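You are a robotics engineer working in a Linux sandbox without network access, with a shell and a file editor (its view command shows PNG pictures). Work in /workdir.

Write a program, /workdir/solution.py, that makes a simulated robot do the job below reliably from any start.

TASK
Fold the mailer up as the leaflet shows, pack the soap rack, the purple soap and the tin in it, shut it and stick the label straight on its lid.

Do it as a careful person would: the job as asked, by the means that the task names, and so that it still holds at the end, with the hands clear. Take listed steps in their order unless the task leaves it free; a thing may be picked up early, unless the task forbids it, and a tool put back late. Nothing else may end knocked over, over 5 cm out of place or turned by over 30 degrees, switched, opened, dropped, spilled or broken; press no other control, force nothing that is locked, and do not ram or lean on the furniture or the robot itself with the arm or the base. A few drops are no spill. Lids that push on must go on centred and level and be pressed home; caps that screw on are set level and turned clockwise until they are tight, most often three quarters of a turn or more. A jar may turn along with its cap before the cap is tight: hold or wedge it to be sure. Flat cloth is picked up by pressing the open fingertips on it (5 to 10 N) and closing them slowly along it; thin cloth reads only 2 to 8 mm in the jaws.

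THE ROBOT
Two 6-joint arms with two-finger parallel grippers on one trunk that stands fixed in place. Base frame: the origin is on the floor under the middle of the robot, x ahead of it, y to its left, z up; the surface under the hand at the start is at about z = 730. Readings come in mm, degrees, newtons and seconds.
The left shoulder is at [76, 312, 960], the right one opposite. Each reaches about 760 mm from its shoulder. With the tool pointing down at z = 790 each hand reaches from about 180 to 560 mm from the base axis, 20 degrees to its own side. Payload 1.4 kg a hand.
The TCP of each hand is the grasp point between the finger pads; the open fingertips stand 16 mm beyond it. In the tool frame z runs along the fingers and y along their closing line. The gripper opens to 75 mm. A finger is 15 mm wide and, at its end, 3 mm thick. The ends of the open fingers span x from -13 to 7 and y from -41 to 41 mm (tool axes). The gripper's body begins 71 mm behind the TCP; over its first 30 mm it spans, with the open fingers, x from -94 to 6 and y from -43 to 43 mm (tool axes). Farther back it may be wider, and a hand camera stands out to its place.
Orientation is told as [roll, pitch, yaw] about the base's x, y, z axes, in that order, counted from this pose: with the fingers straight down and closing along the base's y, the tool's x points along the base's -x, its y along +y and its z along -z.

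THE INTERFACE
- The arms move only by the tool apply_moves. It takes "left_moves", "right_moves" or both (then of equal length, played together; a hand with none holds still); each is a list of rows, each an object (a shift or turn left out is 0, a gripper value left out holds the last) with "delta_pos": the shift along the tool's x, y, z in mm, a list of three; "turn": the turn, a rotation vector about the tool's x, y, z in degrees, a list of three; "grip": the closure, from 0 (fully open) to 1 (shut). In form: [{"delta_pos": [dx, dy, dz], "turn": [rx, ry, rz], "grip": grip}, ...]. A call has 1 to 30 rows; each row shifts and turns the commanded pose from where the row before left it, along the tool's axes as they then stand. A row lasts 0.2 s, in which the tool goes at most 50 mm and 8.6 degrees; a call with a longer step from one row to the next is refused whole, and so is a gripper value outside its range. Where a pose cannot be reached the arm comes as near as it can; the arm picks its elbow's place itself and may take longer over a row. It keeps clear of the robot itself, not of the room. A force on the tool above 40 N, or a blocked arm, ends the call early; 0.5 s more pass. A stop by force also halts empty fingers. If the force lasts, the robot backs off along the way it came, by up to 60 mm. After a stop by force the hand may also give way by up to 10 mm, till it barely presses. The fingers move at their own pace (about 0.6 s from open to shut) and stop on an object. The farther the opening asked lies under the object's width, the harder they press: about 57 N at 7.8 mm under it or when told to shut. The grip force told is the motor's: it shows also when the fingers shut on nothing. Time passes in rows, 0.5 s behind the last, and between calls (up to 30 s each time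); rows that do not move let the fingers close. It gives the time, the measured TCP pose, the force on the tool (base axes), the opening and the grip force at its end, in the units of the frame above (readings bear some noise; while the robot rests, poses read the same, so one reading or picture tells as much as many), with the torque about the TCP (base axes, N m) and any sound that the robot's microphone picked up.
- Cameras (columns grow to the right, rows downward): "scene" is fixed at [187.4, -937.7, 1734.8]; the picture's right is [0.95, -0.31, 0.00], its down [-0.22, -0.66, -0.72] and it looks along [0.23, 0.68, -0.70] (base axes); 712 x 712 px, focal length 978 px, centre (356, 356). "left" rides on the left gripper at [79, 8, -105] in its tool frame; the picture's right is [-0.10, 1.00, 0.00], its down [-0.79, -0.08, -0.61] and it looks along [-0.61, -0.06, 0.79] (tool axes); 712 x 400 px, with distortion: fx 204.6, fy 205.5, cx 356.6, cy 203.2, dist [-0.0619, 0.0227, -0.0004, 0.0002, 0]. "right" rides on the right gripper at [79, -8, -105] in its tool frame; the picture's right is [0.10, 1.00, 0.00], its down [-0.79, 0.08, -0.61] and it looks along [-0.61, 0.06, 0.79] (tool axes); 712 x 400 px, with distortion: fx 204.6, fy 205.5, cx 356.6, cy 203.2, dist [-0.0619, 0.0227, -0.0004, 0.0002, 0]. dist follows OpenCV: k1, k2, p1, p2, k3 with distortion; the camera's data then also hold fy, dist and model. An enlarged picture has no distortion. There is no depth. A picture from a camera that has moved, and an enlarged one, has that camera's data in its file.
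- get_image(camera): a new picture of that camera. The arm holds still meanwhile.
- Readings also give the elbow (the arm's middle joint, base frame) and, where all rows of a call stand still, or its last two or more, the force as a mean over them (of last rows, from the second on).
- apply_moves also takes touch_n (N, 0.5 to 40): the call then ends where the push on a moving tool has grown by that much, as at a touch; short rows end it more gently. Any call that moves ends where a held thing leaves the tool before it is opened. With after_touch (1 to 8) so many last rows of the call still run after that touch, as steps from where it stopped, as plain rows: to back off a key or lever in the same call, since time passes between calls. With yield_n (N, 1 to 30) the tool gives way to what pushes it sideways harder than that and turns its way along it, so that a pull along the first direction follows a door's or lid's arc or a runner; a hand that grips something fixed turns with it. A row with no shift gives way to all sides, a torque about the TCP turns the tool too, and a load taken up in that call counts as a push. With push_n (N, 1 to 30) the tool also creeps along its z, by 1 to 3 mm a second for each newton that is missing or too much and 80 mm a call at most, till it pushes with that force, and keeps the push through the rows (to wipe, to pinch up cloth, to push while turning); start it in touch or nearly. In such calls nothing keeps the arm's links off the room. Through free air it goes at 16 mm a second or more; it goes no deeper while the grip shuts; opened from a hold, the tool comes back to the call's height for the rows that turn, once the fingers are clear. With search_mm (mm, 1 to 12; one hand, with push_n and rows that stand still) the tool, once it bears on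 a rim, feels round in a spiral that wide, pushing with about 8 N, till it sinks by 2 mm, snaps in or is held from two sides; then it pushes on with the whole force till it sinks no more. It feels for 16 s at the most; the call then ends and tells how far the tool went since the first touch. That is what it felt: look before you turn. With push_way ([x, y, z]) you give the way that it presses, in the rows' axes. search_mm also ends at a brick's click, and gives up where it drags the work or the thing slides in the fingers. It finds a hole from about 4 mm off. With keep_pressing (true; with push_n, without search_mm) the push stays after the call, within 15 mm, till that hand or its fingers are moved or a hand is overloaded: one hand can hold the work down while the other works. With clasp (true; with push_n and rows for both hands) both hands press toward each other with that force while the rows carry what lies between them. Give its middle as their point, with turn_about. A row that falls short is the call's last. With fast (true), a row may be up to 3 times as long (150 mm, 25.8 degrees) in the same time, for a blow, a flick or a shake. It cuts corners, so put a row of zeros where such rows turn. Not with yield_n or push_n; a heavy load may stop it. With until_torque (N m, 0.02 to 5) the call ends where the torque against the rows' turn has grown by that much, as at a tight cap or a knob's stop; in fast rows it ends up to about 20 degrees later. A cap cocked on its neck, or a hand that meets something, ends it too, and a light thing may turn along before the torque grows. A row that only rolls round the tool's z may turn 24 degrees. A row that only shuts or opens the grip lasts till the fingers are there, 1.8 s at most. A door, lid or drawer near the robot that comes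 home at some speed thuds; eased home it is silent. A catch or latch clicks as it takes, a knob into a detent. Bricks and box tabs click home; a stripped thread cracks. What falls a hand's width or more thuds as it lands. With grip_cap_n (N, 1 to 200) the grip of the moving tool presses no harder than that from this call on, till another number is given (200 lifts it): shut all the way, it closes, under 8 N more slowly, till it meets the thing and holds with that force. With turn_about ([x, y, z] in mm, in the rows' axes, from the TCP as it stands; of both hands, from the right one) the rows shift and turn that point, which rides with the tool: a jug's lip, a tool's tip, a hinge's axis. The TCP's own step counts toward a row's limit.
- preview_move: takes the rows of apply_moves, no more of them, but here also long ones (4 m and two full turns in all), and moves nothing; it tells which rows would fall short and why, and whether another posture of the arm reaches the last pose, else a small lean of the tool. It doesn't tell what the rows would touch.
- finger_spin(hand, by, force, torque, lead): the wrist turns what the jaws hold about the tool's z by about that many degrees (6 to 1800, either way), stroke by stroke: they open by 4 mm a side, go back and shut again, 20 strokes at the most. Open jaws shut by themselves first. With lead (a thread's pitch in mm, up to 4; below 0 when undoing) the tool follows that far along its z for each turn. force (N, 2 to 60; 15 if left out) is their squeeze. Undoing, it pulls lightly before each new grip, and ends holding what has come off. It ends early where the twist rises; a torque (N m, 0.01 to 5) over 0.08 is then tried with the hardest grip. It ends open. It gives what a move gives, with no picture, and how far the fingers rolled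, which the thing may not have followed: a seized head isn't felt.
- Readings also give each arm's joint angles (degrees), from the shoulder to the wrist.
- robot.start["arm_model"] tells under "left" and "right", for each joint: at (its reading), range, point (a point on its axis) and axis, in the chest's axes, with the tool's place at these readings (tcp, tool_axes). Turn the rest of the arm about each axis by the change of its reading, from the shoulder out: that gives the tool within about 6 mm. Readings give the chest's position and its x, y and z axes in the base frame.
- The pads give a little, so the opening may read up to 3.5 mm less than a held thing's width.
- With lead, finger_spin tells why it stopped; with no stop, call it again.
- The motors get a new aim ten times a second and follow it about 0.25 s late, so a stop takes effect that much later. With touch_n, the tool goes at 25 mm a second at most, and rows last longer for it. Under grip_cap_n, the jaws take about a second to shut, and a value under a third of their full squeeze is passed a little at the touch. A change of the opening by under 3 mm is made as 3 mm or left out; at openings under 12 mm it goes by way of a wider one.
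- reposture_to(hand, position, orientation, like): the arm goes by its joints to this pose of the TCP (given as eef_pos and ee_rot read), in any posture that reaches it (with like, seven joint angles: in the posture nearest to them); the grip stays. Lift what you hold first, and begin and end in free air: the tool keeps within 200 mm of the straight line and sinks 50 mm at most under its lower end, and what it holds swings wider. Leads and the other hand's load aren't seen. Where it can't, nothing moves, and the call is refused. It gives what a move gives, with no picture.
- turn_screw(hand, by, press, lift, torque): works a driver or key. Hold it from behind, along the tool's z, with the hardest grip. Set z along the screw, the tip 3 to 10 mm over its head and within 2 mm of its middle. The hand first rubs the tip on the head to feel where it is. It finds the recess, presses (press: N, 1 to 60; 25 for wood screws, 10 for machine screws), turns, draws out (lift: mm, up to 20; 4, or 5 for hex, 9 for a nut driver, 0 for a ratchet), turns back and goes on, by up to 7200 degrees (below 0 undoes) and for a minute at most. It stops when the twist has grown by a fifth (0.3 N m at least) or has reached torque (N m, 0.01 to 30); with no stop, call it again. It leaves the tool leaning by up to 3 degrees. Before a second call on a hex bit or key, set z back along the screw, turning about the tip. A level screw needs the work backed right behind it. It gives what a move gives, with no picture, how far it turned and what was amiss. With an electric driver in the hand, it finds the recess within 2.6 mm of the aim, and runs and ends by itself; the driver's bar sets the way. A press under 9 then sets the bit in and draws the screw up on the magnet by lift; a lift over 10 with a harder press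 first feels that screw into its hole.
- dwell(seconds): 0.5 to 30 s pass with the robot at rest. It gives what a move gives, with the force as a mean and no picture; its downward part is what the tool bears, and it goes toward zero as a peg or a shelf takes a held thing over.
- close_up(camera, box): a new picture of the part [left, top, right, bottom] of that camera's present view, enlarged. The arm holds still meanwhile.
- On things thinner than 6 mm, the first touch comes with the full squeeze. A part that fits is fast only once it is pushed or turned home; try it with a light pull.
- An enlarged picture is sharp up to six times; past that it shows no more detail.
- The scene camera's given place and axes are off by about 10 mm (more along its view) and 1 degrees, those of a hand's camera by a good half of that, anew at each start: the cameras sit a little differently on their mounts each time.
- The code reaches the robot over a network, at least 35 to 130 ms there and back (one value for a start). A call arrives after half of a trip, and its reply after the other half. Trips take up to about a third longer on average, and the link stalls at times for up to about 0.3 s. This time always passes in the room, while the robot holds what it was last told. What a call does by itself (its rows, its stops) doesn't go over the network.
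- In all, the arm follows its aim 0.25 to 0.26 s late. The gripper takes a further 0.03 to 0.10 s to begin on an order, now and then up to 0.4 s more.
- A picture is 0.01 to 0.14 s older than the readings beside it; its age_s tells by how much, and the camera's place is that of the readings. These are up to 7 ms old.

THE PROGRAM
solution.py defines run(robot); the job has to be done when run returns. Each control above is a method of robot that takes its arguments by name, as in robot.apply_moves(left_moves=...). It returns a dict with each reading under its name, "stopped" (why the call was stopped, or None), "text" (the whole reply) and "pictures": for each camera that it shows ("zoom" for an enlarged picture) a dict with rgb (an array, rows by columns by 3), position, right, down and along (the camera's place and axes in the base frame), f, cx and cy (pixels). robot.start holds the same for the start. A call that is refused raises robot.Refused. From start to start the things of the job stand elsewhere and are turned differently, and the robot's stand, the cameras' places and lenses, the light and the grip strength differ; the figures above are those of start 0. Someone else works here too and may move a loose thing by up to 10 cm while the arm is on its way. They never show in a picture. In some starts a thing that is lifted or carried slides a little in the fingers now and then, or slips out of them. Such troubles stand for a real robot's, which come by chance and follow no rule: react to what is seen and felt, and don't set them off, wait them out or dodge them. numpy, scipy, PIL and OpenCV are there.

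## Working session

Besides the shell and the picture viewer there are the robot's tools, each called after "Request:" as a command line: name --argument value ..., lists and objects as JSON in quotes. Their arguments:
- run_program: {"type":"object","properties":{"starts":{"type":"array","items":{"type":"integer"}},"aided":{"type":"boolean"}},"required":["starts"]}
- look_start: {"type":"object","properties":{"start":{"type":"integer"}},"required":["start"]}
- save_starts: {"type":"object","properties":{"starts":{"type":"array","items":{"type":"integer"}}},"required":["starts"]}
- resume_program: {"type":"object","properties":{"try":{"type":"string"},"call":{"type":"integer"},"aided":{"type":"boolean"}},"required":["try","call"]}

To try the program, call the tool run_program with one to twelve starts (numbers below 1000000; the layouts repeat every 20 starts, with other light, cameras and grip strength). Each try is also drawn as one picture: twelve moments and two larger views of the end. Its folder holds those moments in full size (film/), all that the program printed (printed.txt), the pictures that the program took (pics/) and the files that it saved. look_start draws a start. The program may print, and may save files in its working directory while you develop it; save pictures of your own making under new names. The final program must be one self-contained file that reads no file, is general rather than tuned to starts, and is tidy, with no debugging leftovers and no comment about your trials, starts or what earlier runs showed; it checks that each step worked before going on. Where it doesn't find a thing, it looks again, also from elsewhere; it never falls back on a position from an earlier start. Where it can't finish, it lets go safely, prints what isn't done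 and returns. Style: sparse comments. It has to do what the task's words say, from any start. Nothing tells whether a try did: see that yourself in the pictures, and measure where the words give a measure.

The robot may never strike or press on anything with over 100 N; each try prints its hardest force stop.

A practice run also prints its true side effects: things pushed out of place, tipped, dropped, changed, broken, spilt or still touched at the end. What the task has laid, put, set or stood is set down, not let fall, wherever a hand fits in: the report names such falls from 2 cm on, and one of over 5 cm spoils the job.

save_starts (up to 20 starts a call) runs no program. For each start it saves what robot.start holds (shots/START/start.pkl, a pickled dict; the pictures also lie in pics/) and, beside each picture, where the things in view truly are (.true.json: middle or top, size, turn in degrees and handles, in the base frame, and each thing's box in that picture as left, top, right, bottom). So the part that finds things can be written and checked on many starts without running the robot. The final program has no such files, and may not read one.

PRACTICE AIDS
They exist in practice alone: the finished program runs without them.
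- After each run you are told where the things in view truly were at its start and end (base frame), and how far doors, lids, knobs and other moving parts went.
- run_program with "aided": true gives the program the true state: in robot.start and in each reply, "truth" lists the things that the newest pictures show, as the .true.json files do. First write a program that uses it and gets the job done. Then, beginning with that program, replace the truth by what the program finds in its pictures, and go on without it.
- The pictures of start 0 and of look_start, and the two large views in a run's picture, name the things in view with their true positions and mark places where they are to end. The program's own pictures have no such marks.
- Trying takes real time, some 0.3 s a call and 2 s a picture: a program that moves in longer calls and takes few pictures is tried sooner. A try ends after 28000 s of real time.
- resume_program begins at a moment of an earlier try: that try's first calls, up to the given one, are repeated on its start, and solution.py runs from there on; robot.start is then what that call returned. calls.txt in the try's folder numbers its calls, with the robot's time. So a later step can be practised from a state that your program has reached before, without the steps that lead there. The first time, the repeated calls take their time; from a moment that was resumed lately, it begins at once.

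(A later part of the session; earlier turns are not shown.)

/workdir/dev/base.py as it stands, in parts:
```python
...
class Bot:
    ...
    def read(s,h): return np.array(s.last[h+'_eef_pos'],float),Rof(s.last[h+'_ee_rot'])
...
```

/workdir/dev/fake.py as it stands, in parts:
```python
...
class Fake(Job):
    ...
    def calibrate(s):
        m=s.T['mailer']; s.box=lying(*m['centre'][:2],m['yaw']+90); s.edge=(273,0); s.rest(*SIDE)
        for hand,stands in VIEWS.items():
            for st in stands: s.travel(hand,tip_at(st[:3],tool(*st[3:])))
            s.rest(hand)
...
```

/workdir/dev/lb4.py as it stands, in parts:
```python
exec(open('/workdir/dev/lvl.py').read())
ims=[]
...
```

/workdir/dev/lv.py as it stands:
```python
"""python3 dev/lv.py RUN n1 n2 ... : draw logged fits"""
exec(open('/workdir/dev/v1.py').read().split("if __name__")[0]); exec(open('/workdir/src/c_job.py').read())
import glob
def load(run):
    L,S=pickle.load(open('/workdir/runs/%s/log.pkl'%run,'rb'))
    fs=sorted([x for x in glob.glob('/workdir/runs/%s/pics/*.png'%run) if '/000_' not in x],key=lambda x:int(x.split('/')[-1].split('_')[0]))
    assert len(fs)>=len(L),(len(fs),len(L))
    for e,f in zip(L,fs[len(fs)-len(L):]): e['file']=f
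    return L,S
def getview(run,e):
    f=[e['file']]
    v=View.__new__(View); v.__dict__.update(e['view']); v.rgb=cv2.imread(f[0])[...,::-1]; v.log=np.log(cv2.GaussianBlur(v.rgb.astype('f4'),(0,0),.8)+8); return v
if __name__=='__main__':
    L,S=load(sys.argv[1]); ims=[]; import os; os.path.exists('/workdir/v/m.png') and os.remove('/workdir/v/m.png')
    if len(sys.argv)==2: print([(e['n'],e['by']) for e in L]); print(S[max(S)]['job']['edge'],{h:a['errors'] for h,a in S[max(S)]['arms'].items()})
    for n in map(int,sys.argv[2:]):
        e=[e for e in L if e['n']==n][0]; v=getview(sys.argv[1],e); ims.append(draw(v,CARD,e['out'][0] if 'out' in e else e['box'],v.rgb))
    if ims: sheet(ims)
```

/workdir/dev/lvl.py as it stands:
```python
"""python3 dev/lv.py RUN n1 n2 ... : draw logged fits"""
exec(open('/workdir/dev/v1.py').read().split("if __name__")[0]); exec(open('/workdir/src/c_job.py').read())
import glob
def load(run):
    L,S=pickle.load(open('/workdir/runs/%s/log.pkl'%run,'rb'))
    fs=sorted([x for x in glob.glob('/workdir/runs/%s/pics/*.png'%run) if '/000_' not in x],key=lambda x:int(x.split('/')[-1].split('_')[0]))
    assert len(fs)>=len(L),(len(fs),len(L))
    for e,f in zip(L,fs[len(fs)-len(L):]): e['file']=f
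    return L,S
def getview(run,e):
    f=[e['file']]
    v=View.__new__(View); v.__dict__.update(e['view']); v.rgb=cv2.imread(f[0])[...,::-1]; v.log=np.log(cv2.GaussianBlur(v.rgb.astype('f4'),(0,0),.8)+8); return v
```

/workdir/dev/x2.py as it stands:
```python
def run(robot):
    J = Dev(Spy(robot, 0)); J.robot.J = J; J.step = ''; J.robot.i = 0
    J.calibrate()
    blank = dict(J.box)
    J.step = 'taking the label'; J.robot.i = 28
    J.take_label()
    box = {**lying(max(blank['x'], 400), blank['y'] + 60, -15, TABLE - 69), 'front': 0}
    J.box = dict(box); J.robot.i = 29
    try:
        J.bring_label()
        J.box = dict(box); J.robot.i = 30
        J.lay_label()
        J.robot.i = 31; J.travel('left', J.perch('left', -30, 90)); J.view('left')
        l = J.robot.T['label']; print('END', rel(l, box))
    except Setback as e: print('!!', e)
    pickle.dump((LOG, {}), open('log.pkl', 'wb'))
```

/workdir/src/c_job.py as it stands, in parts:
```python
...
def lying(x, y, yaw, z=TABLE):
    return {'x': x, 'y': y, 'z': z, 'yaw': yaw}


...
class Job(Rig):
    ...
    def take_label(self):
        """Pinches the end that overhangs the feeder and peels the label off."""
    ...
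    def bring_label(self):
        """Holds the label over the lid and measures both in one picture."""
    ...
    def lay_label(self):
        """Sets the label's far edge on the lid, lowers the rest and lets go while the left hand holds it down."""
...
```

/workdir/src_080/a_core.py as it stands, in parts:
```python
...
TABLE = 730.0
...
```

Request:
run_program --starts '[9,39,24,10,25,15,3,7]' --aided true

```text
start 9: the program ran to its end; ended at 133 s after 74 calls; force stops 0; side effects: none; picture: runs/081_start9/film.png
truly, at the start (base frame, mm): mailer middle [428.0, -51.0, 731.0], turned -129.0 degrees; soap rack middle [531.0, 275.0, 750.0], turned -82.0 degrees; mailer inside top [431.0, -53.0, 733.0], turned -129.0 degrees; purple soap middle [364.0, 243.0, 750.0], turned -75.0 degrees; tin middle [448.0, 259.0, 750.0], turned -89.0 degrees; label middle [453.0, -390.0, 806.0], turned -90.0 degrees; order board middle [448.0, 259.0, 736.0], turned -79.0 degrees; mailer left front ear middle [430.0, 76.0, 731.0], turned to -0.0 degrees (shut 90.0, open 0.0); mailer front wall middle [366.0, -1.0, 731.0], turned to -0.0 degrees (shut 90.0, open 0.0); mailer left wall top middle [526.0, 71.0, 731.0], turned to -0.0 degrees (shut 90.0, open 0.0); mailer left outer wall middle [502.0, 41.0, 731.0], turned to -0.0 degrees (shut 90.0, open 0.0); mailer left inner wall middle [549.0, 99.0, 731.0], turned to -0.0 degrees (shut 90.0, open 0.0); label feeder middle [490.0, -390.0, 767.0], turned -90.0 degrees; mailer right inner wall middle [308.0, -201.0, 731.0], turned to -0.0 degrees (shut 90.0, open 0.0); mailer right front ear middle [305.0, -80.0, 731.0], turned to -0.0 degrees (shut 90.0, open 0.0); mailer left back ear middle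 [552.0, -22.0, 731.0], turned to 0.0 degrees (shut 90.0, open 0.0)
truly, at the end (base frame, mm): mailer middle [423.0, -53.0, 732.0], turned -129.0 degrees; soap rack middle [531.0, 275.0, 750.0], turned -82.0 degrees; mailer inside top [427.0, -55.0, 733.0], turned -129.0 degrees; purple soap middle [364.0, 243.0, 750.0], turned -75.0 degrees; tin middle [448.0, 259.0, 750.0], turned -89.0 degrees; label middle [420.0, -13.0, 733.0], turned -105.0 degrees; mailer left front ear middle [425.0, 74.0, 732.0], turned to 0.1 degrees (shut 90.0, open 0.0); mailer left outer wall middle [498.0, 39.0, 732.0], turned to 0.1 degrees (shut 90.0, open 0.0); mailer left wall top middle [521.0, 69.0, 732.0], turned to -0.0 degrees (shut 90.0, open 0.0); mailer right inner wall middle [303.0, -203.0, 732.0], turned to -0.0 degrees (shut 90.0, open 0.0); mailer front wall middle [361.0, -3.0, 732.0], turned to 0.0 degrees (shut 90.0, open 0.0); mailer left inner wall middle [544.0, 97.0, 732.0], turned to -0.0 degrees (shut 90.0, open 0.0); mailer right wall top middle [326.0, -174.0, 732.0], turned to -0.0 degrees (shut 90.0, open 0.0); order board middle [448.0, 259.0, 736.0], turned -79.0 degrees; label feeder middle [492.0, -389.0, 767.0], turned -91.0 degrees; mailer right back ear middle [422.0, -179.0, 732.0], turned to 0.2 degrees (shut 90.0, open 0.0)
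truly, parts that move: mailer left front ear turns from 90 (shut) to 0 (open) degrees: -0 at the start, -0 to 0.1 on the way, 0.1 at the end; mailer front wall turns from 90 (shut) to 0 (open) degrees: -0 at the start, -0 to -0 on the way, 0 at the end; mailer left wall top turns from 90 (shut) to 0 (open) degrees: -0 at the start, -0 to -0 on the way, -0 at the end; mailer left outer wall turns from 90 (shut) to 0 (open) degrees: -0 at the start, -0 to 0.1 on the way, 0.1 at the end; mailer left inner wall turns from 90 (shut) to 0 (open) degrees: -0 at the start, -0 to -0 on the way, -0 at the end; mailer right inner wall turns from 90 (shut) to 0 (open) degrees: -0 at the start, -0 to -0 on the way, -0 at the end; mailer right front ear turns from 90 (shut) to 0 (open) degrees: -0 at the start, -0 to 0.2 on the way, 0.2 at the end; mailer left back ear turns from 90 (shut) to 0 (open) degrees: 0 at the start, 0 to 0.1 on the way, 0.1 at the end
  [37] q0.97 d+3,-2,-1.1
  found [ 444.1 -399.3  805.2   -1.3] ([453.0, -390.0, 806.0], 0.0)
  in hand [ 12. -19.  46.] y1 t41 true [-19.  35.  45.] y26 t42
END [ -6. -22.   3.] y0 t0

start 39: the program ran to its end; ended at 140 s after 81 calls; force stops 0; side effects: sp label is still touched; sp box front is still touched; picture: runs/081_start39/film.png
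truly, at the start (base frame, mm): mailer middle [466.0, -96.0, 731.0], turned -93.0 degrees; soap rack middle [545.0, 260.0, 750.0], turned -93.0 degrees; mailer inside top [470.0, -96.0, 733.0], turned -93.0 degrees; purple soap middle [375.0, 260.0, 750.0], turned -86.0 degrees; tin middle [460.0, 260.0, 750.0], turned -100.0 degrees; label middle [463.0, -400.0, 806.0], turned -77.0 degrees; mailer front wall middle [387.0, -92.0, 731.0], turned to -0.0 degrees (shut 90.0, open 0.0); mailer right front ear middle [384.0, -192.0, 731.0], turned to -0.0 degrees (shut 90.0, open 0.0); mailer left front ear middle [392.0, 7.0, 731.0], turned to -0.0 degrees (shut 90.0, open 0.0); mailer right outer wall middle [461.0, -214.0, 731.0], turned to -0.0 degrees (shut 90.0, open 0.0); mailer left outer wall middle [472.0, 22.0, 731.0], turned to -0.0 degrees (shut 90.0, open 0.0); mailer right wall top middle [459.0, -252.0, 731.0], turned to -0.0 degrees (shut 90.0, open 0.0); order board middle [460.0, 260.0, 736.0], turned -90.0 degrees; mailer left wall top middle [473.0, 60.0, 731.0], turned to -0.0 degrees (shut 90.0, open 0.0); mailer right inner wall middle [458.0, -288.0, 731.0], turned to -0.0 degrees (shut 90.0, open 0.0); mailer left inner wall middle [475.0, 97.0, 731.0], turned to -0.0 degrees (shut 90.0, open 0.0)
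truly, at the end (base frame, mm): mailer middle [464.0, -93.0, 731.0], turned -93.0 degrees; soap rack middle [545.0, 260.0, 750.0], turned -93.0 degrees; mailer inside top [468.0, -94.0, 733.0], turned -93.0 degrees; purple soap middle [375.0, 260.0, 750.0], turned -86.0 degrees; tin middle [460.0, 260.0, 750.0], turned -100.0 degrees; label middle [461.0, -57.0, 734.0], turned -107.0 degrees; mailer front wall middle [385.0, -89.0, 732.0], turned to 0.0 degrees (shut 90.0, open 0.0); mailer left front ear middle [391.0, 10.0, 732.0], turned to 0.7 degrees (shut 90.0, open 0.0); mailer back wall middle [544.0, -97.0, 732.0], turned to 0.0 degrees (shut 90.0, open 0.0); mailer left outer wall middle [470.0, 25.0, 732.0], turned to 0.6 degrees (shut 90.0, open 0.0); mailer left back ear middle [547.0, 2.0, 732.0], turned to 0.8 degrees (shut 90.0, open 0.0); mailer left wall top middle [472.0, 62.0, 732.0], turned to 0.0 degrees (shut 90.0, open 0.0); mailer lid middle [622.0, -101.0, 732.0], turned to -0.0 degrees (shut 90.0, open 0.0); mailer left lid wing middle [626.0, -4.0, 732.0], turned to 0.7 degrees (shut 90.0, open 0.0); mailer right front ear middle [381.0, -189.0, 732.0], turned to 0.0 degrees (shut 90.0, open 0.0); mailer left inner wall middle [474.0, 99.0, 733.0], turned to 0.0 degrees (shut 90.0, open 0.0)
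truly, parts that move: mailer front wall turns from 90 (shut) to 0 (open) degrees: -0 at the start, -0 to -0 on the way, 0 at the end; mailer right front ear turns from 90 (shut) to 0 (open) degrees: -0 at the start, -0 to -0 on the way, 0 at the end; mailer left front ear turns from 90 (shut) to 0 (open) degrees: -0 at the start, -0 to 0.7 on the way, 0.7 at the end; mailer right outer wall turns from 90 (shut) to 0 (open) degrees: -0 at the start, -0.3 to -0 on the way, -0.3 at the end; mailer left outer wall turns from 90 (shut) to 0 (open) degrees: -0 at the start, -0 to 0.9 on the way, 0.6 at the end; mailer right wall top turns from 90 (shut) to 0 (open) degrees: -0 at the start, -0 to -0 on the way, -0 at the end; mailer left wall top turns from 90 (shut) to 0 (open) degrees: -0 at the start, -0 to -0 on the way, 0 at the end; mailer right inner wall turns from 90 (shut) to 0 (open) degrees: -0 at the start, -0 to -0 on the way, -0 at the end
  [37] q0.99 d+9,-3,+0.0
  found [ 463.9 -410.1  805.3   12.5] ([463.0, -400.0, 806.0], 13.0)
  [54] anchor left
  in hand [ 11. -19.  48.] y2 t41 true [ 6. 38. 45.] y-12 t42
  [67] anchor left
  [73] right hand out of reach,  ched as far as the arm can: row 10 (row 10: the arm would meet the other arm; short by 4.0 mm and 0.0 degrees)
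  [74] anchor right
  [75] right hand out of reach,  oached as far as the arm can: row 3 (row 3: the arm would meet the other arm; short by 4.0 mm and 1.0 degrees)
  [76] anchor right
  [77] anchor left
  [78] right hand out of reach,  ached as far as the arm can: row 2 (row 2: the arm would meet the other arm; short by 10.0 mm and 0.0 degrees)
  [79] anchor right
  [80] anchor left
  [81] STOP stopped in row 3 (left hand): the arm was blocked (hand on something o
!! stopped in row 3 (left hand): the arm was blocked (hand on something outside); the commanded pose is now the measured one

start 24: the program ran to its end; ended at 134 s after 72 calls; force stops 0; side effects: none; picture: runs/081_start24/film.png
truly, at the start (base frame, mm): mailer middle [380.0, -53.0, 731.0], turned -72.0 degrees; soap rack middle [545.0, 260.0, 750.0], turned -93.0 degrees; mailer inside top [384.0, -52.0, 733.0], turned -72.0 degrees; purple soap middle [375.0, 260.0, 750.0], turned -86.0 degrees; tin middle [460.0, 260.0, 750.0], turned -100.0 degrees; label middle [431.0, -389.0, 806.0], turned -97.0 degrees; mailer front wall middle [304.0, -77.0, 731.0], turned to -0.0 degrees (shut 90.0, open 0.0); mailer right front ear middle [336.0, -172.0, 731.0], turned to -0.0 degrees (shut 90.0, open 0.0); mailer right outer wall middle [417.0, -165.0, 731.0], turned to -0.0 degrees (shut 90.0, open 0.0); mailer right wall top middle [428.0, -201.0, 731.0], turned to -0.0 degrees (shut 90.0, open 0.0); mailer left front ear middle [275.0, 18.0, 731.0], turned to -0.0 degrees (shut 90.0, open 0.0); mailer right inner wall middle [440.0, -236.0, 731.0], turned to -0.0 degrees (shut 90.0, open 0.0); mailer right back ear middle [485.0, -124.0, 731.0], turned to 0.0 degrees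 (shut 90.0, open 0.0); mailer back wall middle [456.0, -28.0, 731.0], turned to -0.0 degrees (shut 90.0, open 0.0); mailer left outer wall middle [344.0, 59.0, 731.0], turned to -0.0 degrees (shut 90.0, open 0.0); mailer left wall top middle [332.0, 95.0, 731.0], turned to 0.0 degrees (shut 90.0, open 0.0)
truly, at the end (base frame, mm): mailer middle [380.0, -51.0, 732.0], turned -72.0 degrees; soap rack middle [545.0, 260.0, 750.0], turned -93.0 degrees; mailer inside top [384.0, -49.0, 733.0], turned -72.0 degrees; purple soap middle [375.0, 260.0, 750.0], turned -86.0 degrees; tin middle [460.0, 260.0, 750.0], turned -100.0 degrees; label middle [406.0, -14.0, 733.0], turned -104.0 degrees; mailer left back ear middle [424.0, 68.0, 732.0], turned to 0.0 degrees (shut 90.0, open 0.0); mailer left wall top middle [332.0, 97.0, 732.0], turned to -0.0 degrees (shut 90.0, open 0.0); mailer left outer wall middle [344.0, 62.0, 732.0], turned to 0.0 degrees (shut 90.0, open 0.0); mailer left inner wall middle [320.0, 133.0, 732.0], turned to -0.0 degrees (shut 90.0, open 0.0); mailer left lid wing middle [499.0, 90.0, 732.0], turned to 0.0 degrees (shut 90.0, open 0.0); label feeder middle [467.0, -394.0, 767.0], turned -97.0 degrees; mailer back wall middle [456.0, -26.0, 731.0], turned to 0.0 degrees (shut 90.0, open 0.0); mailer right inner wall middle [440.0, -234.0, 732.0], turned to -0.0 degrees (shut 90.0, open 0.0); mailer right front ear middle [336.0, -170.0, 732.0], turned to 0.0 degrees (shut 90.0, open 0.0); mailer left front ear middle [275.0, 20.0, 732.0], turned to 0.0 degrees (shut 90.0, open 0.0)
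truly, parts that move: mailer front wall turns from 90 (shut) to 0 (open) degrees: -0 at the start, -0 to -0 on the way, -0 at the end; mailer right front ear turns from 90 (shut) to 0 (open) degrees: -0 at the start, -0 to -0 on the way, 0 at the end; mailer right outer wall turns from 90 (shut) to 0 (open) degrees: -0 at the start, -0 to -0 on the way, 0 at the end; mailer right wall top turns from 90 (shut) to 0 (open) degrees: -0 at the start, -0 to -0 on the way, -0 at the end; mailer left front ear turns from 90 (shut) to 0 (open) degrees: -0 at the start, -0 to -0 on the way, 0 at the end; mailer right inner wall turns from 90 (shut) to 0 (open) degrees: -0 at the start, -0 to -0 on the way, -0 at the end; mailer right back ear turns from 90 (shut) to 0 (open) degrees: 0 at the start, 0 to 0 on the way, 0 at the end; mailer back wall turns from 90 (shut) to 0 (open) degrees: -0 at the start, -0 to -0 on the way, 0 at the end
  [37] q0.94 d-11,-1,-0.8
  found [ 411.6 -393.5  805.4   -8.2] ([431.0, -389.0, 806.0], -7.0)
  in hand [  4. -23.  52.] y-1 t42 true [38. 24. 51.] y-33 t41
END [ 11. -17.   3.] y1 t0

start 10: the program ran to its end; ended at 139 s after 78 calls; force stops 0; side effects: none; picture: runs/081_start10/film.png
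truly, at the start (base frame, mm): mailer middle [411.0, -102.0, 731.0], turned -58.0 degrees; soap rack middle [549.0, 253.0, 750.0], turned -96.0 degrees; mailer inside top [415.0, -100.0, 733.0], turned -58.0 degrees; purple soap middle [379.0, 263.0, 750.0], turned -89.0 degrees; tin middle [464.0, 258.0, 750.0], turned -103.0 degrees; label middle [453.0, -390.0, 806.0], turned -90.0 degrees; mailer front wall middle [343.0, -144.0, 731.0], turned to -0.0 degrees (shut 90.0, open 0.0); mailer left front ear middle [292.0, -59.0, 731.0], turned to -0.0 degrees (shut 90.0, open 0.0); mailer right front ear middle [397.0, -229.0, 731.0], turned to -0.0 degrees (shut 90.0, open 0.0); mailer left outer wall middle [349.0, -2.0, 731.0], turned to -0.0 degrees (shut 90.0, open 0.0); mailer right outer wall middle [473.0, -203.0, 731.0], turned to -0.0 degrees (shut 90.0, open 0.0); mailer left wall top middle [329.0, 30.0, 731.0], turned to -0.0 degrees (shut 90.0, open 0.0); mailer back wall middle [480.0, -60.0, 731.0], turned to -0.0 degrees (shut 90.0, open 0.0); mailer right wall top middle [493.0, -235.0, 731.0], turned to -0.0 degrees (shut 90.0, open 0.0); mailer left inner wall middle [310.0, 62.0, 731.0], turned to -0.0 degrees (shut 90.0, open 0.0); mailer left back ear middle [426.0, 24.0, 731.0], turned to 0.0 degrees (shut 90.0, open 0.0)
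truly, at the end (base frame, mm): mailer middle [408.0, -106.0, 732.0], turned -59.0 degrees; soap rack middle [549.0, 253.0, 750.0], turned -96.0 degrees; mailer inside top [411.0, -104.0, 733.0], turned -59.0 degrees; purple soap middle [379.0, 263.0, 750.0], turned -89.0 degrees; tin middle [464.0, 258.0, 750.0], turned -103.0 degrees; label middle [403.0, -68.0, 733.0], turned -105.0 degrees; mailer left back ear middle [423.0, 20.0, 732.0], turned to 0.0 degrees (shut 90.0, open 0.0); mailer left wall top middle [326.0, 27.0, 732.0], turned to -0.0 degrees (shut 90.0, open 0.0); mailer left outer wall middle [346.0, -5.0, 732.0], turned to 0.1 degrees (shut 90.0, open 0.0); mailer left lid wing middle [491.0, 59.0, 732.0], turned to 0.1 degrees (shut 90.0, open 0.0); mailer left inner wall middle [307.0, 58.0, 732.0], turned to -0.0 degrees (shut 90.0, open 0.0); mailer right front ear middle [393.0, -232.0, 732.0], turned to 0.5 degrees (shut 90.0, open 0.0); mailer back wall middle [476.0, -64.0, 731.0], turned to 0.0 degrees (shut 90.0, open 0.0); label feeder middle [490.0, -390.0, 767.0], turned -90.0 degrees; mailer left front ear middle [289.0, -62.0, 732.0], turned to 0.0 degrees (shut 90.0, open 0.0); mailer lid middle [543.0, -23.0, 732.0], turned to 0.0 degrees (shut 90.0, open 0.0)
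truly, parts that move: mailer front wall turns from 90 (shut) to 0 (open) degrees: -0 at the start, -0 to 0.1 on the way, 0.1 at the end; mailer left front ear turns from 90 (shut) to 0 (open) degrees: -0 at the start, -0 to -0 on the way, 0 at the end; mailer right front ear turns from 90 (shut) to 0 (open) degrees: -0 at the start, -0 to 0.5 on the way, 0.5 at the end; mailer left outer wall turns from 90 (shut) to 0 (open) degrees: -0 at the start, -0 to 0.1 on the way, 0.1 at the end; mailer right outer wall turns from 90 (shut) to 0 (open) degrees: -0 at the start, -0 to -0 on the way, -0 at the end; mailer left wall top turns from 90 (shut) to 0 (open) degrees: -0 at the start, -0 to -0 on the way, -0 at the end; mailer back wall turns from 90 (shut) to 0 (open) degrees: -0 at the start, -0 to 0.6 on the way, 0 at the end; mailer right wall top turns from 90 (shut) to 0 (open) degrees: -0 at the start, -0 to -0 on the way, -0 at the end
  [37] q0.96 d-3,-5,-1.3
  found [ 441.3 -397.7  805.3   -1.2] ([453.0, -390.0, 806.0], 0.0)
  in hand [  5. -18.  52.] y3 t42 true [25. 35. 52.] y-44 t42
END [  1. -22.   3.] y0 t0

start 25: the program ran to its end; ended at 138 s after 75 calls; force stops 0; side effects: none; picture: runs/081_start25/film.png
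truly, at the start (base frame, mm): mailer middle [433.0, -77.0, 731.0], turned -74.0 degrees; soap rack middle [529.0, 256.0, 750.0], turned -93.0 degrees; mailer inside top [437.0, -76.0, 733.0], turned -74.0 degrees; purple soap middle [359.0, 254.0, 750.0], turned -86.0 degrees; tin middle [444.0, 255.0, 750.0], turned -100.0 degrees; label middle [442.0, -396.0, 806.0], turned -88.0 degrees; mailer left inner wall middle [380.0, 108.0, 731.0], turned to -0.0 degrees (shut 90.0, open 0.0); mailer left wall top middle [390.0, 73.0, 731.0], turned to -0.0 degrees (shut 90.0, open 0.0); order board middle [444.0, 255.0, 736.0], turned -90.0 degrees; mailer left outer wall middle [400.0, 36.0, 731.0], turned to -0.0 degrees (shut 90.0, open 0.0); mailer front wall middle [356.0, -99.0, 731.0], turned to -0.0 degrees (shut 90.0, open 0.0); mailer left front ear middle [330.0, -3.0, 731.0], turned to -0.0 degrees (shut 90.0, open 0.0); mailer left back ear middle [481.0, 40.0, 731.0], turned to 0.0 degrees (shut 90.0, open 0.0); mailer right front ear middle [385.0, -195.0, 731.0], turned to -0.0 degrees (shut 90.0, open 0.0); mailer left lid wing middle [557.0, 59.0, 731.0], turned to 0.0 degrees (shut 90.0, open 0.0); mailer right outer wall middle [465.0, -191.0, 731.0], turned to -0.0 degrees (shut 90.0, open 0.0)
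truly, at the end (base frame, mm): mailer middle [430.0, -77.0, 732.0], turned -73.0 degrees; soap rack middle [529.0, 256.0, 750.0], turned -93.0 degrees; mailer inside top [434.0, -76.0, 733.0], turned -73.0 degrees; purple soap middle [359.0, 254.0, 750.0], turned -86.0 degrees; tin middle [444.0, 255.0, 750.0], turned -100.0 degrees; label middle [423.0, -43.0, 733.0], turned -104.0 degrees; mailer left wall top middle [386.0, 72.0, 732.0], turned to 0.0 degrees (shut 90.0, open 0.0); mailer left outer wall middle [396.0, 36.0, 732.0], turned to 0.1 degrees (shut 90.0, open 0.0); mailer left inner wall middle [375.0, 107.0, 732.0], turned to -0.0 degrees (shut 90.0, open 0.0); mailer left back ear middle [477.0, 41.0, 732.0], turned to 0.1 degrees (shut 90.0, open 0.0); mailer left front ear middle [327.0, -4.0, 732.0], turned to 0.0 degrees (shut 90.0, open 0.0); mailer left lid wing middle [553.0, 61.0, 732.0], turned to 0.1 degrees (shut 90.0, open 0.0); label feeder middle [479.0, -395.0, 767.0], turned -88.0 degrees; mailer right front ear middle [384.0, -195.0, 732.0], turned to 0.2 degrees (shut 90.0, open 0.0); mailer back wall middle [507.0, -54.0, 731.0], turned to 0.0 degrees (shut 90.0, open 0.0); order board middle [444.0, 255.0, 736.0], turned -90.0 degrees
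truly, parts that move: mailer left inner wall turns from 90 (shut) to 0 (open) degrees: -0 at the start, -0 to -0 on the way, -0 at the end; mailer left wall top turns from 90 (shut) to 0 (open) degrees: -0 at the start, -0 to -0 on the way, 0 at the end; mailer left outer wall turns from 90 (shut) to 0 (open) degrees: -0 at the start, -0 to 0.1 on the way, 0.1 at the end; mailer front wall turns from 90 (shut) to 0 (open) degrees: -0 at the start, -0 to -0 on the way, 0 at the end; mailer left front ear turns from 90 (shut) to 0 (open) degrees: -0 at the start, -0 to -0 on the way, 0 at the end; mailer left back ear turns from 90 (shut) to 0 (open) degrees: 0 at the start, 0 to 0.1 on the way, 0.1 at the end; mailer right front ear turns from 90 (shut) to 0 (open) degrees: -0 at the start, -0 to 0.2 on the way, 0.2 at the end; mailer left lid wing turns from 90 (shut) to 0 (open) degrees: 0 at the start, 0 to 0.1 on the way, 0.1 at the end
  [37] q0.99 d-6,-6,-0.9
  found [ 429.3 -403.8  805.4    1.1] ([442.0, -396.0, 806.0], 2.0)
  in hand [  8. -19.  47.] y2 t42 true [12. 36. 47.] y-29 t41
END [  1. -21.   3.] y1 t0

start 15: the program ran to its end; ended at 139 s after 80 calls; force stops 0; side effects: none; picture: runs/081_start15/film.png
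truly, at the start (base frame, mm): mailer middle [451.0, -86.0, 731.0], turned -121.0 degrees; soap rack middle [550.0, 240.0, 750.0], turned -97.0 degrees; mailer inside top [455.0, -88.0, 733.0], turned -121.0 degrees; purple soap middle [380.0, 253.0, 750.0], turned -90.0 degrees; tin middle [465.0, 246.0, 750.0], turned -104.0 degrees; label middle [453.0, -390.0, 806.0], turned -90.0 degrees; order board middle [465.0, 246.0, 736.0], turned -94.0 degrees; mailer left front ear middle [436.0, 40.0, 731.0], turned to -0.0 degrees (shut 90.0, open 0.0); mailer left wall top middle [532.0, 47.0, 731.0], turned to -0.0 degrees (shut 90.0, open 0.0); mailer left inner wall middle [551.0, 79.0, 731.0], turned to -0.0 degrees (shut 90.0, open 0.0); mailer front wall middle [383.0, -45.0, 731.0], turned to -0.0 degrees (shut 90.0, open 0.0); mailer left outer wall middle [512.0, 15.0, 731.0], turned to -0.0 degrees (shut 90.0, open 0.0); label feeder middle [490.0, -390.0, 767.0], turned -90.0 degrees; mailer right inner wall middle [351.0, -251.0, 731.0], turned to -0.0 degrees (shut 90.0, open 0.0); mailer left back ear middle [570.0, -41.0, 731.0], turned to 0.0 degrees (shut 90.0, open 0.0); mailer right front ear middle [333.0, -131.0, 731.0], turned to -0.0 degrees (shut 90.0, open 0.0)
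truly, at the end (base frame, mm): mailer middle [451.0, -86.0, 732.0], turned -121.0 degrees; soap rack middle [550.0, 240.0, 750.0], turned -97.0 degrees; mailer inside top [454.0, -88.0, 733.0], turned -121.0 degrees; purple soap middle [380.0, 253.0, 750.0], turned -90.0 degrees; tin middle [465.0, 246.0, 750.0], turned -104.0 degrees; label middle [446.0, -47.0, 733.0], turned -106.0 degrees; mailer left front ear middle [436.0, 40.0, 732.0], turned to 0.3 degrees (shut 90.0, open 0.0); mailer left outer wall middle [512.0, 15.0, 732.0], turned to 0.3 degrees (shut 90.0, open 0.0); mailer left wall top middle [532.0, 47.0, 732.0], turned to -0.0 degrees (shut 90.0, open 0.0); mailer right inner wall middle [351.0, -251.0, 732.0], turned to 0.0 degrees (shut 90.0, open 0.0); mailer left inner wall middle [551.0, 79.0, 732.0], turned to -0.0 degrees (shut 90.0, open 0.0); mailer front wall middle [383.0, -45.0, 732.0], turned to 0.0 degrees (shut 90.0, open 0.0); mailer right wall top middle [370.0, -220.0, 732.0], turned to 0.0 degrees (shut 90.0, open 0.0); mailer left back ear middle [570.0, -41.0, 732.0], turned to 0.1 degrees (shut 90.0, open 0.0); order board middle [465.0, 246.0, 736.0], turned -94.0 degrees; label feeder middle [490.0, -390.0, 767.0], turned -90.0 degrees
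truly, parts that move: mailer left front ear turns from 90 (shut) to 0 (open) degrees: -0 at the start, -0 to 0.3 on the way, 0.3 at the end; mailer left wall top turns from 90 (shut) to 0 (open) degrees: -0 at the start, -0 to -0 on the way, -0 at the end; mailer left inner wall turns from 90 (shut) to 0 (open) degrees: -0 at the start, -0 to -0 on the way, -0 at the end; mailer front wall turns from 90 (shut) to 0 (open) degrees: -0 at the start, -0 to -0 on the way, 0 at the end; mailer left outer wall turns from 90 (shut) to 0 (open) degrees: -0 at the start, -0 to 0.3 on the way, 0.3 at the end; mailer right inner wall turns from 90 (shut) to 0 (open) degrees: -0 at the start, -0 to -0 on the way, 0 at the end; mailer left back ear turns from 90 (shut) to 0 (open) degrees: 0 at the start, 0 to 0.1 on the way, 0.1 at the end; mailer right front ear turns from 90 (shut) to 0 (open) degrees: -0 at the start, -0 to -0 on the way, 0 at the end
  [20] anchor right
  [38] q0.99 d+9,+9,+1.0
  found [ 462.1 -386.9  805.3    1. ] ([453.0, -390.0, 806.0], 0.0)
  in hand [ 11. -17.  49.] y-1 t42 true [-17.  38.  48.] y14 t42
  [69] anchor left
END [ -5. -33.   3.] y-1 t0

start 3: the program ran to its end; ended at 137 s after 75 calls; force stops 0; side effects: none; picture: runs/081_start3/film.png
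truly, at the start (base frame, mm): mailer middle [409.0, -107.0, 731.0], turned -120.0 degrees; soap rack middle [528.0, 260.0, 750.0], turned -92.0 degrees; mailer inside top [412.0, -109.0, 733.0], turned -120.0 degrees; purple soap middle [358.0, 258.0, 750.0], turned -85.0 degrees; tin middle [443.0, 259.0, 750.0], turned -99.0 degrees; label middle [436.0, -388.0, 806.0], turned -94.0 degrees; mailer right front ear middle [291.0, -155.0, 731.0], turned to -0.0 degrees (shut 90.0, open 0.0); mailer front wall middle [339.0, -68.0, 731.0], turned to -0.0 degrees (shut 90.0, open 0.0); mailer right outer wall middle [350.0, -210.0, 731.0], turned to -0.0 degrees (shut 90.0, open 0.0); mailer right wall top middle [331.0, -243.0, 731.0], turned to -0.0 degrees (shut 90.0, open 0.0); mailer right inner wall middle [313.0, -275.0, 731.0], turned to -0.0 degrees (shut 90.0, open 0.0); mailer right back ear middle [427.0, -233.0, 731.0], turned to 0.0 degrees (shut 90.0, open 0.0); mailer back wall middle [478.0, -147.0, 731.0], turned to -0.0 degrees (shut 90.0, open 0.0); mailer left front ear middle [390.0, 18.0, 731.0], turned to -0.0 degrees (shut 90.0, open 0.0); mailer left outer wall middle [467.0, -5.0, 731.0], turned to -0.0 degrees (shut 90.0, open 0.0); mailer left back ear middle [526.0, -60.0, 731.0], turned to 0.0 degrees (shut 90.0, open 0.0)
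truly, at the end (base frame, mm): mailer middle [408.0, -101.0, 732.0], turned -120.0 degrees; soap rack middle [528.0, 260.0, 750.0], turned -92.0 degrees; mailer inside top [411.0, -103.0, 733.0], turned -120.0 degrees; purple soap middle [358.0, 258.0, 750.0], turned -85.0 degrees; tin middle [443.0, 259.0, 750.0], turned -99.0 degrees; label middle [402.0, -71.0, 733.0], turned -105.0 degrees; mailer right inner wall middle [311.0, -268.0, 732.0], turned to 0.0 degrees (shut 90.0, open 0.0); mailer left front ear middle [390.0, 24.0, 732.0], turned to 0.2 degrees (shut 90.0, open 0.0); mailer right wall top middle [329.0, -236.0, 732.0], turned to 0.0 degrees (shut 90.0, open 0.0); mailer left outer wall middle [467.0, 1.0, 732.0], turned to 0.3 degrees (shut 90.0, open 0.0); mailer left wall top middle [486.0, 33.0, 732.0], turned to 0.0 degrees (shut 90.0, open 0.0); mailer right outer wall middle [348.0, -203.0, 732.0], turned to 0.0 degrees (shut 90.0, open 0.0); mailer left inner wall middle [505.0, 65.0, 732.0], turned to 0.0 degrees (shut 90.0, open 0.0); label feeder middle [473.0, -391.0, 767.0], turned -94.0 degrees; mailer right back ear middle [425.0, -227.0, 732.0], turned to 0.2 degrees (shut 90.0, open 0.0); mailer front wall middle [339.0, -61.0, 732.0], turned to -0.1 degrees (shut 90.0, open 0.0)
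truly, parts that move: mailer right front ear turns from 90 (shut) to 0 (open) degrees: -0 at the start, -0 to 0.1 on the way, 0.1 at the end; mailer front wall turns from 90 (shut) to 0 (open) degrees: -0 at the start, -0.1 to -0 on the way, -0.1 at the end; mailer right outer wall turns from 90 (shut) to 0 (open) degrees: -0 at the start, -0.1 to 0.2 on the way, 0 at the end; mailer right wall top turns from 90 (shut) to 0 (open) degrees: -0 at the start, -0 to -0 on the way, 0 at the end; mailer right inner wall turns from 90 (shut) to 0 (open) degrees: -0 at the start, -0 to -0 on the way, 0 at the end; mailer right back ear turns from 90 (shut) to 0 (open) degrees: 0 at the start, 0 to 0.2 on the way, 0.2 at the end; mailer back wall turns from 90 (shut) to 0 (open) degrees: -0 at the start, -0 to -0 on the way, 0 at the end; mailer left front ear turns from 90 (shut) to 0 (open) degrees: -0 at the start, -0 to 0.2 on the way, 0.2 at the end
  [37] q0.96 d-10,-9,-1.0
  found [ 414.6 -401.8  805.1   -5.9] ([436.0, -388.0, 806.0], -4.0)
  in hand [ 10. -23.  49.] y2 t42 true [-16.  31.  46.] y18 t42
END [  6. -14.   3.] y0 t0

start 7: the program ran to its end; ended at 138 s after 78 calls; force stops 0; side effects: none; picture: runs/081_start7/film.png
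truly, at the start (base frame, mm): mailer middle [374.0, -87.0, 731.0], turned -58.0 degrees; soap rack middle [539.0, 243.0, 750.0], turned -97.0 degrees; mailer inside top [378.0, -85.0, 733.0], turned -58.0 degrees; purple soap middle [369.0, 256.0, 750.0], turned -90.0 degrees; tin middle [454.0, 250.0, 750.0], turned -104.0 degrees; label middle [451.0, -395.0, 806.0], turned -88.0 degrees; order board middle [454.0, 250.0, 736.0], turned -94.0 degrees; mailer left inner wall middle [273.0, 77.0, 731.0], turned to -0.0 degrees (shut 90.0, open 0.0); mailer front wall middle [306.0, -128.0, 731.0], turned to -0.0 degrees (shut 90.0, open 0.0); mailer left back ear middle [389.0, 39.0, 731.0], turned to 0.0 degrees (shut 90.0, open 0.0); mailer left lid wing middle [457.0, 78.0, 731.0], turned to 0.0 degrees (shut 90.0, open 0.0); mailer left wall top middle [293.0, 46.0, 731.0], turned to -0.0 degrees (shut 90.0, open 0.0); mailer left front ear middle [255.0, -43.0, 731.0], turned to -0.0 degrees (shut 90.0, open 0.0); mailer left outer wall middle [312.0, 14.0, 731.0], turned to -0.0 degrees (shut 90.0, open 0.0); mailer right front ear middle [360.0, -213.0, 731.0], turned to -0.0 degrees (shut 90.0, open 0.0); mailer right outer wall middle [436.0, -187.0, 731.0], turned to -0.0 degrees (shut 90.0, open 0.0)
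truly, at the end (base frame, mm): mailer middle [374.0, -82.0, 732.0], turned -59.0 degrees; soap rack middle [539.0, 243.0, 750.0], turned -97.0 degrees; mailer inside top [377.0, -80.0, 733.0], turned -59.0 degrees; purple soap middle [369.0, 256.0, 750.0], turned -90.0 degrees; tin middle [454.0, 250.0, 750.0], turned -104.0 degrees; label middle [393.0, -47.0, 733.0], turned -104.0 degrees; mailer left back ear middle [389.0, 44.0, 732.0], turned to 0.0 degrees (shut 90.0, open 0.0); mailer left lid wing middle [458.0, 82.0, 732.0], turned to 0.0 degrees (shut 90.0, open 0.0); mailer left outer wall middle [312.0, 18.0, 732.0], turned to 0.0 degrees (shut 90.0, open 0.0); mailer left wall top middle [293.0, 51.0, 732.0], turned to -0.0 degrees (shut 90.0, open 0.0); mailer left inner wall middle [273.0, 82.0, 732.0], turned to -0.0 degrees (shut 90.0, open 0.0); mailer back wall middle [442.0, -41.0, 732.0], turned to -0.0 degrees (shut 90.0, open 0.0); mailer right front ear middle [359.0, -208.0, 732.0], turned to 0.1 degrees (shut 90.0, open 0.0); mailer lid middle [509.0, 0.0, 732.0], turned to 0.0 degrees (shut 90.0, open 0.0); label feeder middle [488.0, -394.0, 767.0], turned -88.0 degrees; mailer left front ear middle [255.0, -38.0, 732.0], turned to 0.0 degrees (shut 90.0, open 0.0)
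truly, parts that move: mailer left inner wall turns from 90 (shut) to 0 (open) degrees: -0 at the start, -0 to -0 on the way, -0 at the end; mailer front wall turns from 90 (shut) to 0 (open) degrees: -0 at the start, -0 to -0 on the way, -0 at the end; mailer left back ear turns from 90 (shut) to 0 (open) degrees: 0 at the start, 0 to 0 on the way, 0 at the end; mailer left lid wing turns from 90 (shut) to 0 (open) degrees: 0 at the start, 0 to 0 on the way, 0 at the end; mailer left wall top turns from 90 (shut) to 0 (open) degrees: -0 at the start, -0 to -0 on the way, -0 at the end; mailer left front ear turns from 90 (shut) to 0 (open) degrees: -0 at the start, -0 to -0 on the way, 0 at the end; mailer left outer wall turns from 90 (shut) to 0 (open) degrees: -0 at the start, -0 to -0 on the way, 0 at the end; mailer right front ear turns from 90 (shut) to 0 (open) degrees: -0 at the start, -0 to 0.1 on the way, 0.1 at the end
  [37] q0.91 d+2,+1,-0.3
  found [ 449.9 -397.7  805.3    1.7] ([451.0, -395.0, 806.0], 2.0)
  in hand [ 10. -20.  49.] y-3 t41 true [46. 16. 47.] y41 t42
END [ -1. -22.   3.] y1 t0
```

```bash
cd /workdir && cat > dev/lb5.py <<'E'
exec(open('/workdir/dev/lvl.py').read())
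ims=[];im2=[]
for d in sorted(glob.glob('/workdir/runs/081_start*')):
    run=d.split('/')[-1]; L,S=load(run)
    e=[e for e in L if e['by']=='bring_label'][-1]; v=getview(run,e)
    im=np.ascontiguousarray(v.rgb[...,::-1]); cv2.putText(im,run,(10,30),0,1,(0,255,255),2); ims.append(im)
    e=[e for e in L if e['by']=='glance'][-1]; v=getview(run,e); im2.append(np.ascontiguousarray(v.rgb[...,::-1]))
ims=[cv2.resize(i,(712,400)) for i in ims]+im2[:1]
cv2.imwrite('v/m.png',cv2.resize(np.vstack([np.hstack(ims[i:i+3]) for i in (0,3,6)]),None,fx=.75,fy=.75,interpolation=cv2.INTER_AREA))
E
python3 dev/lb5.py; for s in 9 24 39; do grep -E "^28\." runs/081_start$s/trace.txt | sed -n '2,9p'| cut -d' ' -f1,2,5- | cut -c1-150; done;  grep -E "^30\." runs/081_start39/trace.txt | cut -d' ' -f1,2,5- | tail -12 | cut -c1-190
```

```text
28.39 find:828 L-0 r@[214 -255 223] e[2 -1 3] w75.1 f[-7 3 -3] lab[233. -248. 76.] y39 t0
28.42 take_la:1300 L-0 r@[188 -294 113] e[-1 -3 -2] w31.8 f[4 -1 -2] lab[233. -248. 76.] y39 t0
28.44 take_la:1302 L-0 r@[196 -282 76] e[1 -1 3] w31.8 f[-2 -2 4] lab[233. -248. 76.] y39 t0
28.45 take_la:1303 L-0 r@[222 -263 78] e[3 0 5] w31.8 f[-4 -1 4] lab[233. -248. 76.] y39 t0
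28.46 take_la:1304 L-0 r@[223 -262 94] e[3 1 3] w31.8 f[-1 -1 -6] lab[234. -247. 82.] y39 t0
28.47 take_la:1305 L-0 r@[218 -266 89] e[-1 -3 -1] w0.4 f[-1 -1 -1] lab[238. -243. 85.] y38 t4
28.48 take_la:1306 L-0 r@[228 -259 146] e[3 0 0] w0.4 f[0 0 -4] lab[244. -239. 126.] y38 t41
28.39 find:828 r@[-38 -335 219] e[1 -1 -1] w75.1 f[-7 2 -3] lab[-55. -335. 76.] y-25 t0
28.42 take_la:1300 r@[-111 -313 113] e[-2 0 -2] w31.8 f[4 -2 -3] lab[-55. -335. 76.] y-25 t0
28.44 take_la:1302 r@[-100 -315 74] e[1 -2 0] w31.8 f[-4 -1 5] lab[-55. -335. 76.] y-25 t0
28.45 take_la:1303 r@[-71 -326 76] e[3 0 2] w31.8 f[-4 2 4] lab[-55. -335. 76.] y-25 t0
28.46 take_la:1304 r@[-71 -326 91] e[3 0 0] w31.8 f[0 1 -5] lab[-55. -335. 80.] y-25 t0
28.47 take_la:1305 r@[-75 -325 85] e[0 1 -5] w0.4 f[-2 1 0] lab[-54. -337. 84.] y-25 t3
28.48 take_la:1306 r@[-64 -329 145] e[3 1 0] w0.4 f[0 1 -4] lab[-48. -338. 129.] y-25 t42
28.39 find:828 r@[-27 -289 219] e[4 -1 -1] w74.9 f[-8 2 -4] lab[13. -304. 76.] y16 t0
28.42 take_la:1300 r@[-48 -325 112] e[0 1 -3] w32.4 f[5 0 -4] lab[13. -304. 76.] y16 t0
28.44 take_la:1302 r@[-40 -326 74] e[0 -1 0] w32.4 f[-4 0 4] lab[13. -304. 76.] y16 t0
28.45 take_la:1303 r@[-8 -320 76] e[3 -2 2] w32.4 f[-4 0 4] lab[13. -304. 76.] y16 t0
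28.46 take_la:1304 r@[-10 -318 91] e[1 -1 1] w32.4 f[-2 0 -5] lab[13. -304. 80.] y16 t0
28.47 take_la:1305 r@[-13 -319 87] e[-2 -1 -3] w0.2 f[-3 0 -1] lab[16. -303. 84.] y15 t3
28.48 take_la:1306 r@[-1 -317 145] e[2 -1 0] w0.2 f[-1 0 -4] lab[23. -302. 126.] y15 t41
30.64 lay_lab:1335 r@[-29 -25 86] e[0 -1 1] w0.2 f[3 5 -2] lab[-3. 36. 12.] y-14 t1
30.65 lay_lab:1335 r@[-29 -24 84] e[0 0 1] w0.2 f[0 -3 4] lab[-3. 35. 11.] y-14 t1
30.66 lay_lab:1336 l@[29 81 119] e[-2 2 -13] w0.0 f[-3 1 0] lab[-3. 36. 11.] y-14 t1
30.68 dab:1351 L-0 l@[23 -23 95] e[1 -2 0] w0.0 f[-8 4 1] lab[-3. 36. 11.] y-14 t1
30.69 dab:1351 L-0 l@[24 -21 100] e[2 0 4] w0.0 f[-8 4 -1] lab[-3. 36. 11.] y-14 t1
30.70 dab:1351 L-0 l@[18 -21 92] e[-4 0 -3] w0.0 f[10 -5 -3] lab[-3. 36. 11.] y-14 t1
30.71 dab:1352 L-0 l@[20 -20 75] e[-2 1 3] w0.0 f[-8 4 10] lab[-2. 35. 11.] y-14 t0
30.72 lay_lab:1338 L-0 r@[-29 -24 83] e[0 1 -1] w11.3 f[-3 -2 2] lab[-4. 36. 8.] y-14 t0
30.73 lay_lab:1339 L-0 r@[-57 -25 83] e[14 -1 -8] w11.3 f[4 5 -4] lab[-5. 36. 4.] y-14 t0
30.75 lay_lab:1339 L-0 l@[20 -20 75] e[-2 1 3] w0.0 f[-7 2 10] r@[-59 -25 83] e[11 -1 -8] w11.3 f[4 5 -4] lab[-5. 36. 4.] y-14 t0
30.78 lay_lab:1339 L-0 l@[20 -20 74] e[-2 1 2] w0.0 f[1 -1 9] r@[-59 -26 83] e[11 -1 -9] w11.3 f[-1 0 -1] lab[-5. 36. 4.] y-14 t0
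30.81 lay_lab:1339 L-0 l@[21 -21 77] e[-1 1 5] w0.0 f[1 0 2] r@[-58 -26 82] e[12 -2 -9] w11.3 f[0 0 1] lab[-5. 36. 4.] y-14 t0 STOPTraceback (most recent call last):
  File "/workdir/dev/lb5.py", line 5, in <module>
    e=[e for e in L if e['by']=='bring_label'][-1]; v=getview(run,e)
      ~~~~~~~~~~~~~~~~~~~~~~~~~~~~~~~~~~~~~~~~^^^^
IndexError: list index out of range
```

View /workdir/v/m.png

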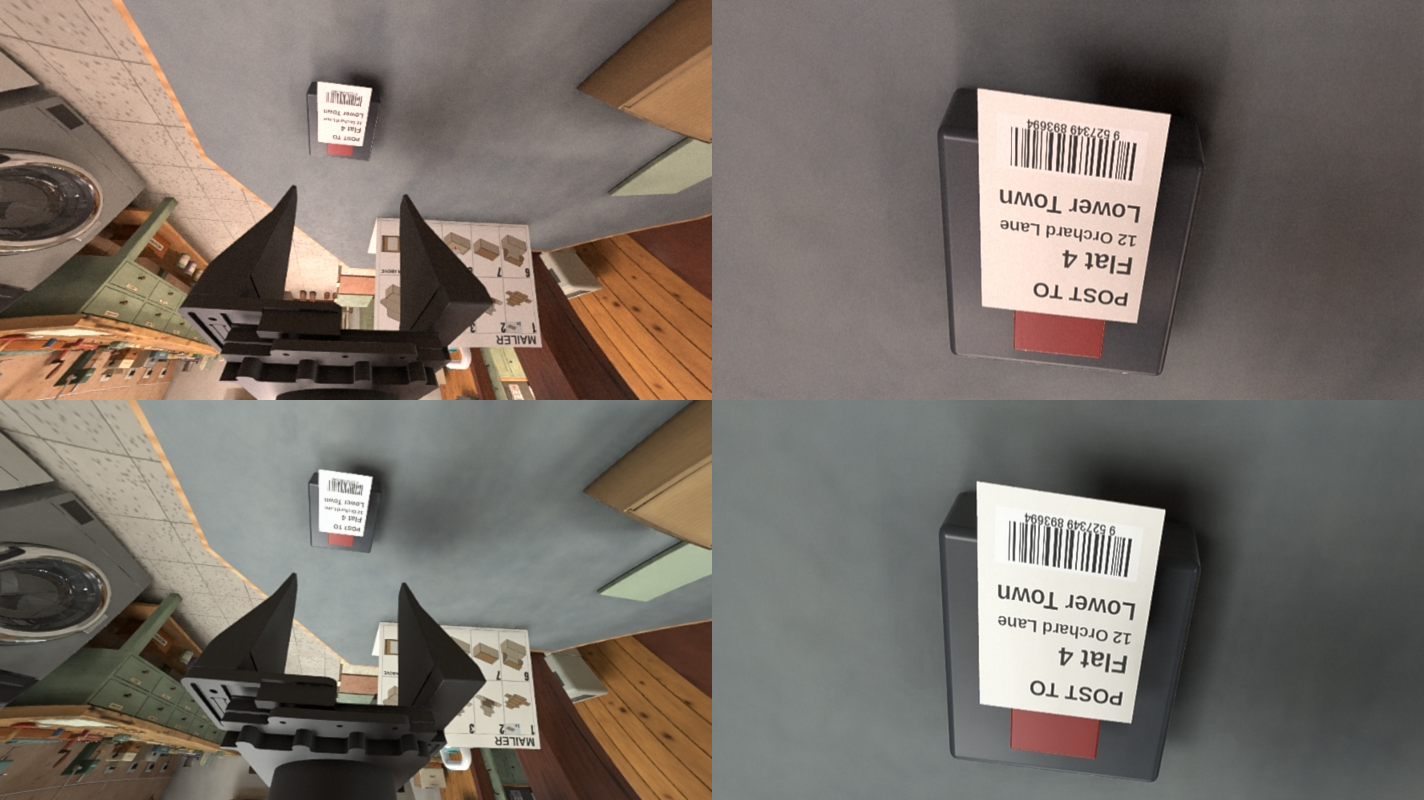

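```bash
cd /workdir && sed -i "s/if e\['by'\]=='bring_label'\]\[-1\]/if e['n']>47][0]/" dev/lb5.py && python3 dev/lb5.py; python3 dev/fake.py 3 '[30]' 1 | cut -c1-110; cat > dev/f3.py <<'E'
import sys; sys.argv=['x']; __name__='f'; exec(open('/workdir/dev/fake.py').read())
for box in (lying(475,-39,-15,TABLE-69),lying(460,-17,-15,TABLE-69),lying(392,40,-15),lying(405,55,-10),lying(375,30,-20)):
    J=Fake(9,0); o=sys.stdout; sys.stdout=open('/dev/null','w'); J.calibrate(); b=J.box; J.take_label(); J.box=box; J.bring_label(); sys.stdout=o; J.verbose=3; print(box); J.lay_label()
E
python3 dev/f3.py | awk '/{.x/{printf "\n%s\n",$0;next}{for(i=1;i<=NF;i++) if($i ~ /^g/) printf "%s ",$i}'
```

```text
1 lay_label:686 r  n1 m31 b91 z122,160 g81 {} {}
1 lay_label:689 r  n3 m32 b83 z110,148 g83 {} {}
1 lay_label:689 r  n2 m33 b74 z102,140 g91 {} {}
1 lay_label:689 r  n2 m34 b65 z93,132 g100 {} {}
1 lay_label:689 r  n2 m34 b58 z84,122 g107 {'L': 9, 'TF': 14} {}
1 lay_label:689 r  n1 m35 b56 z82,120 g110 {'L': 7, 'TF': 12} {}
1 lay_label:690 l J n4 m24 b251 z127,173 g72 {} {}
1 dab:705 l  n5 m30 b215 z91,137 g42 {} {}
1 dab:706 l  n7 m46 b214 z67,113 g36 {'L': -5} {}
1 lay_label:692 r  n1 m35 b56 z77,120 g32 {'FW': 13, 'L': 3, 'TF': 7} {}
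1 lay_label:693 r  n13 m27 b31 z73,116 g35 {'FW': 4, 'L': 0, 'TF': 1} {}
1 lay_label:695 l  n14 m28 b214 z67,113 g49 {'L': -5} {}
1 lay_label:697 r  n5 m30 b35 z100,139 g85 {} {}
1 lay_label:698 r J n12 m16 b62 z145,190 g76 {} {}
1 time 693.0

{'x': 475, 'y': -39, 'z': 661.0, 'yaw': -15}
g70 g72 g81 g90 g99 g105 g66 g42 g36 g32 g35 g54 g104 g106 
{'x': 460, 'y': -17, 'z': 661.0, 'yaw': -15}
g81 g83 g91 g100 g109 g115 g72 g42 g36 g32 g35 g62 g104 g100 
{'x': 392, 'y': 40, 'z': 730.0, 'yaw': -15}
g81 g83 g91 g100 g107 g110 g72 g42 g36 g32 g35 g49 g85 g76 
{'x': 405, 'y': 55, 'z': 730.0, 'yaw': -10}
g81 g83 g91 g100 g109 g114 g72 g42 g36 g32 g35 g61 g102 g90 
{'x': 375, 'y': 30, 'z': 730.0, 'yaw': -20}
g81 g83 g91 g97 g99 g100 g72 g42 g36 g32 g35 g37 g66 g58 
```

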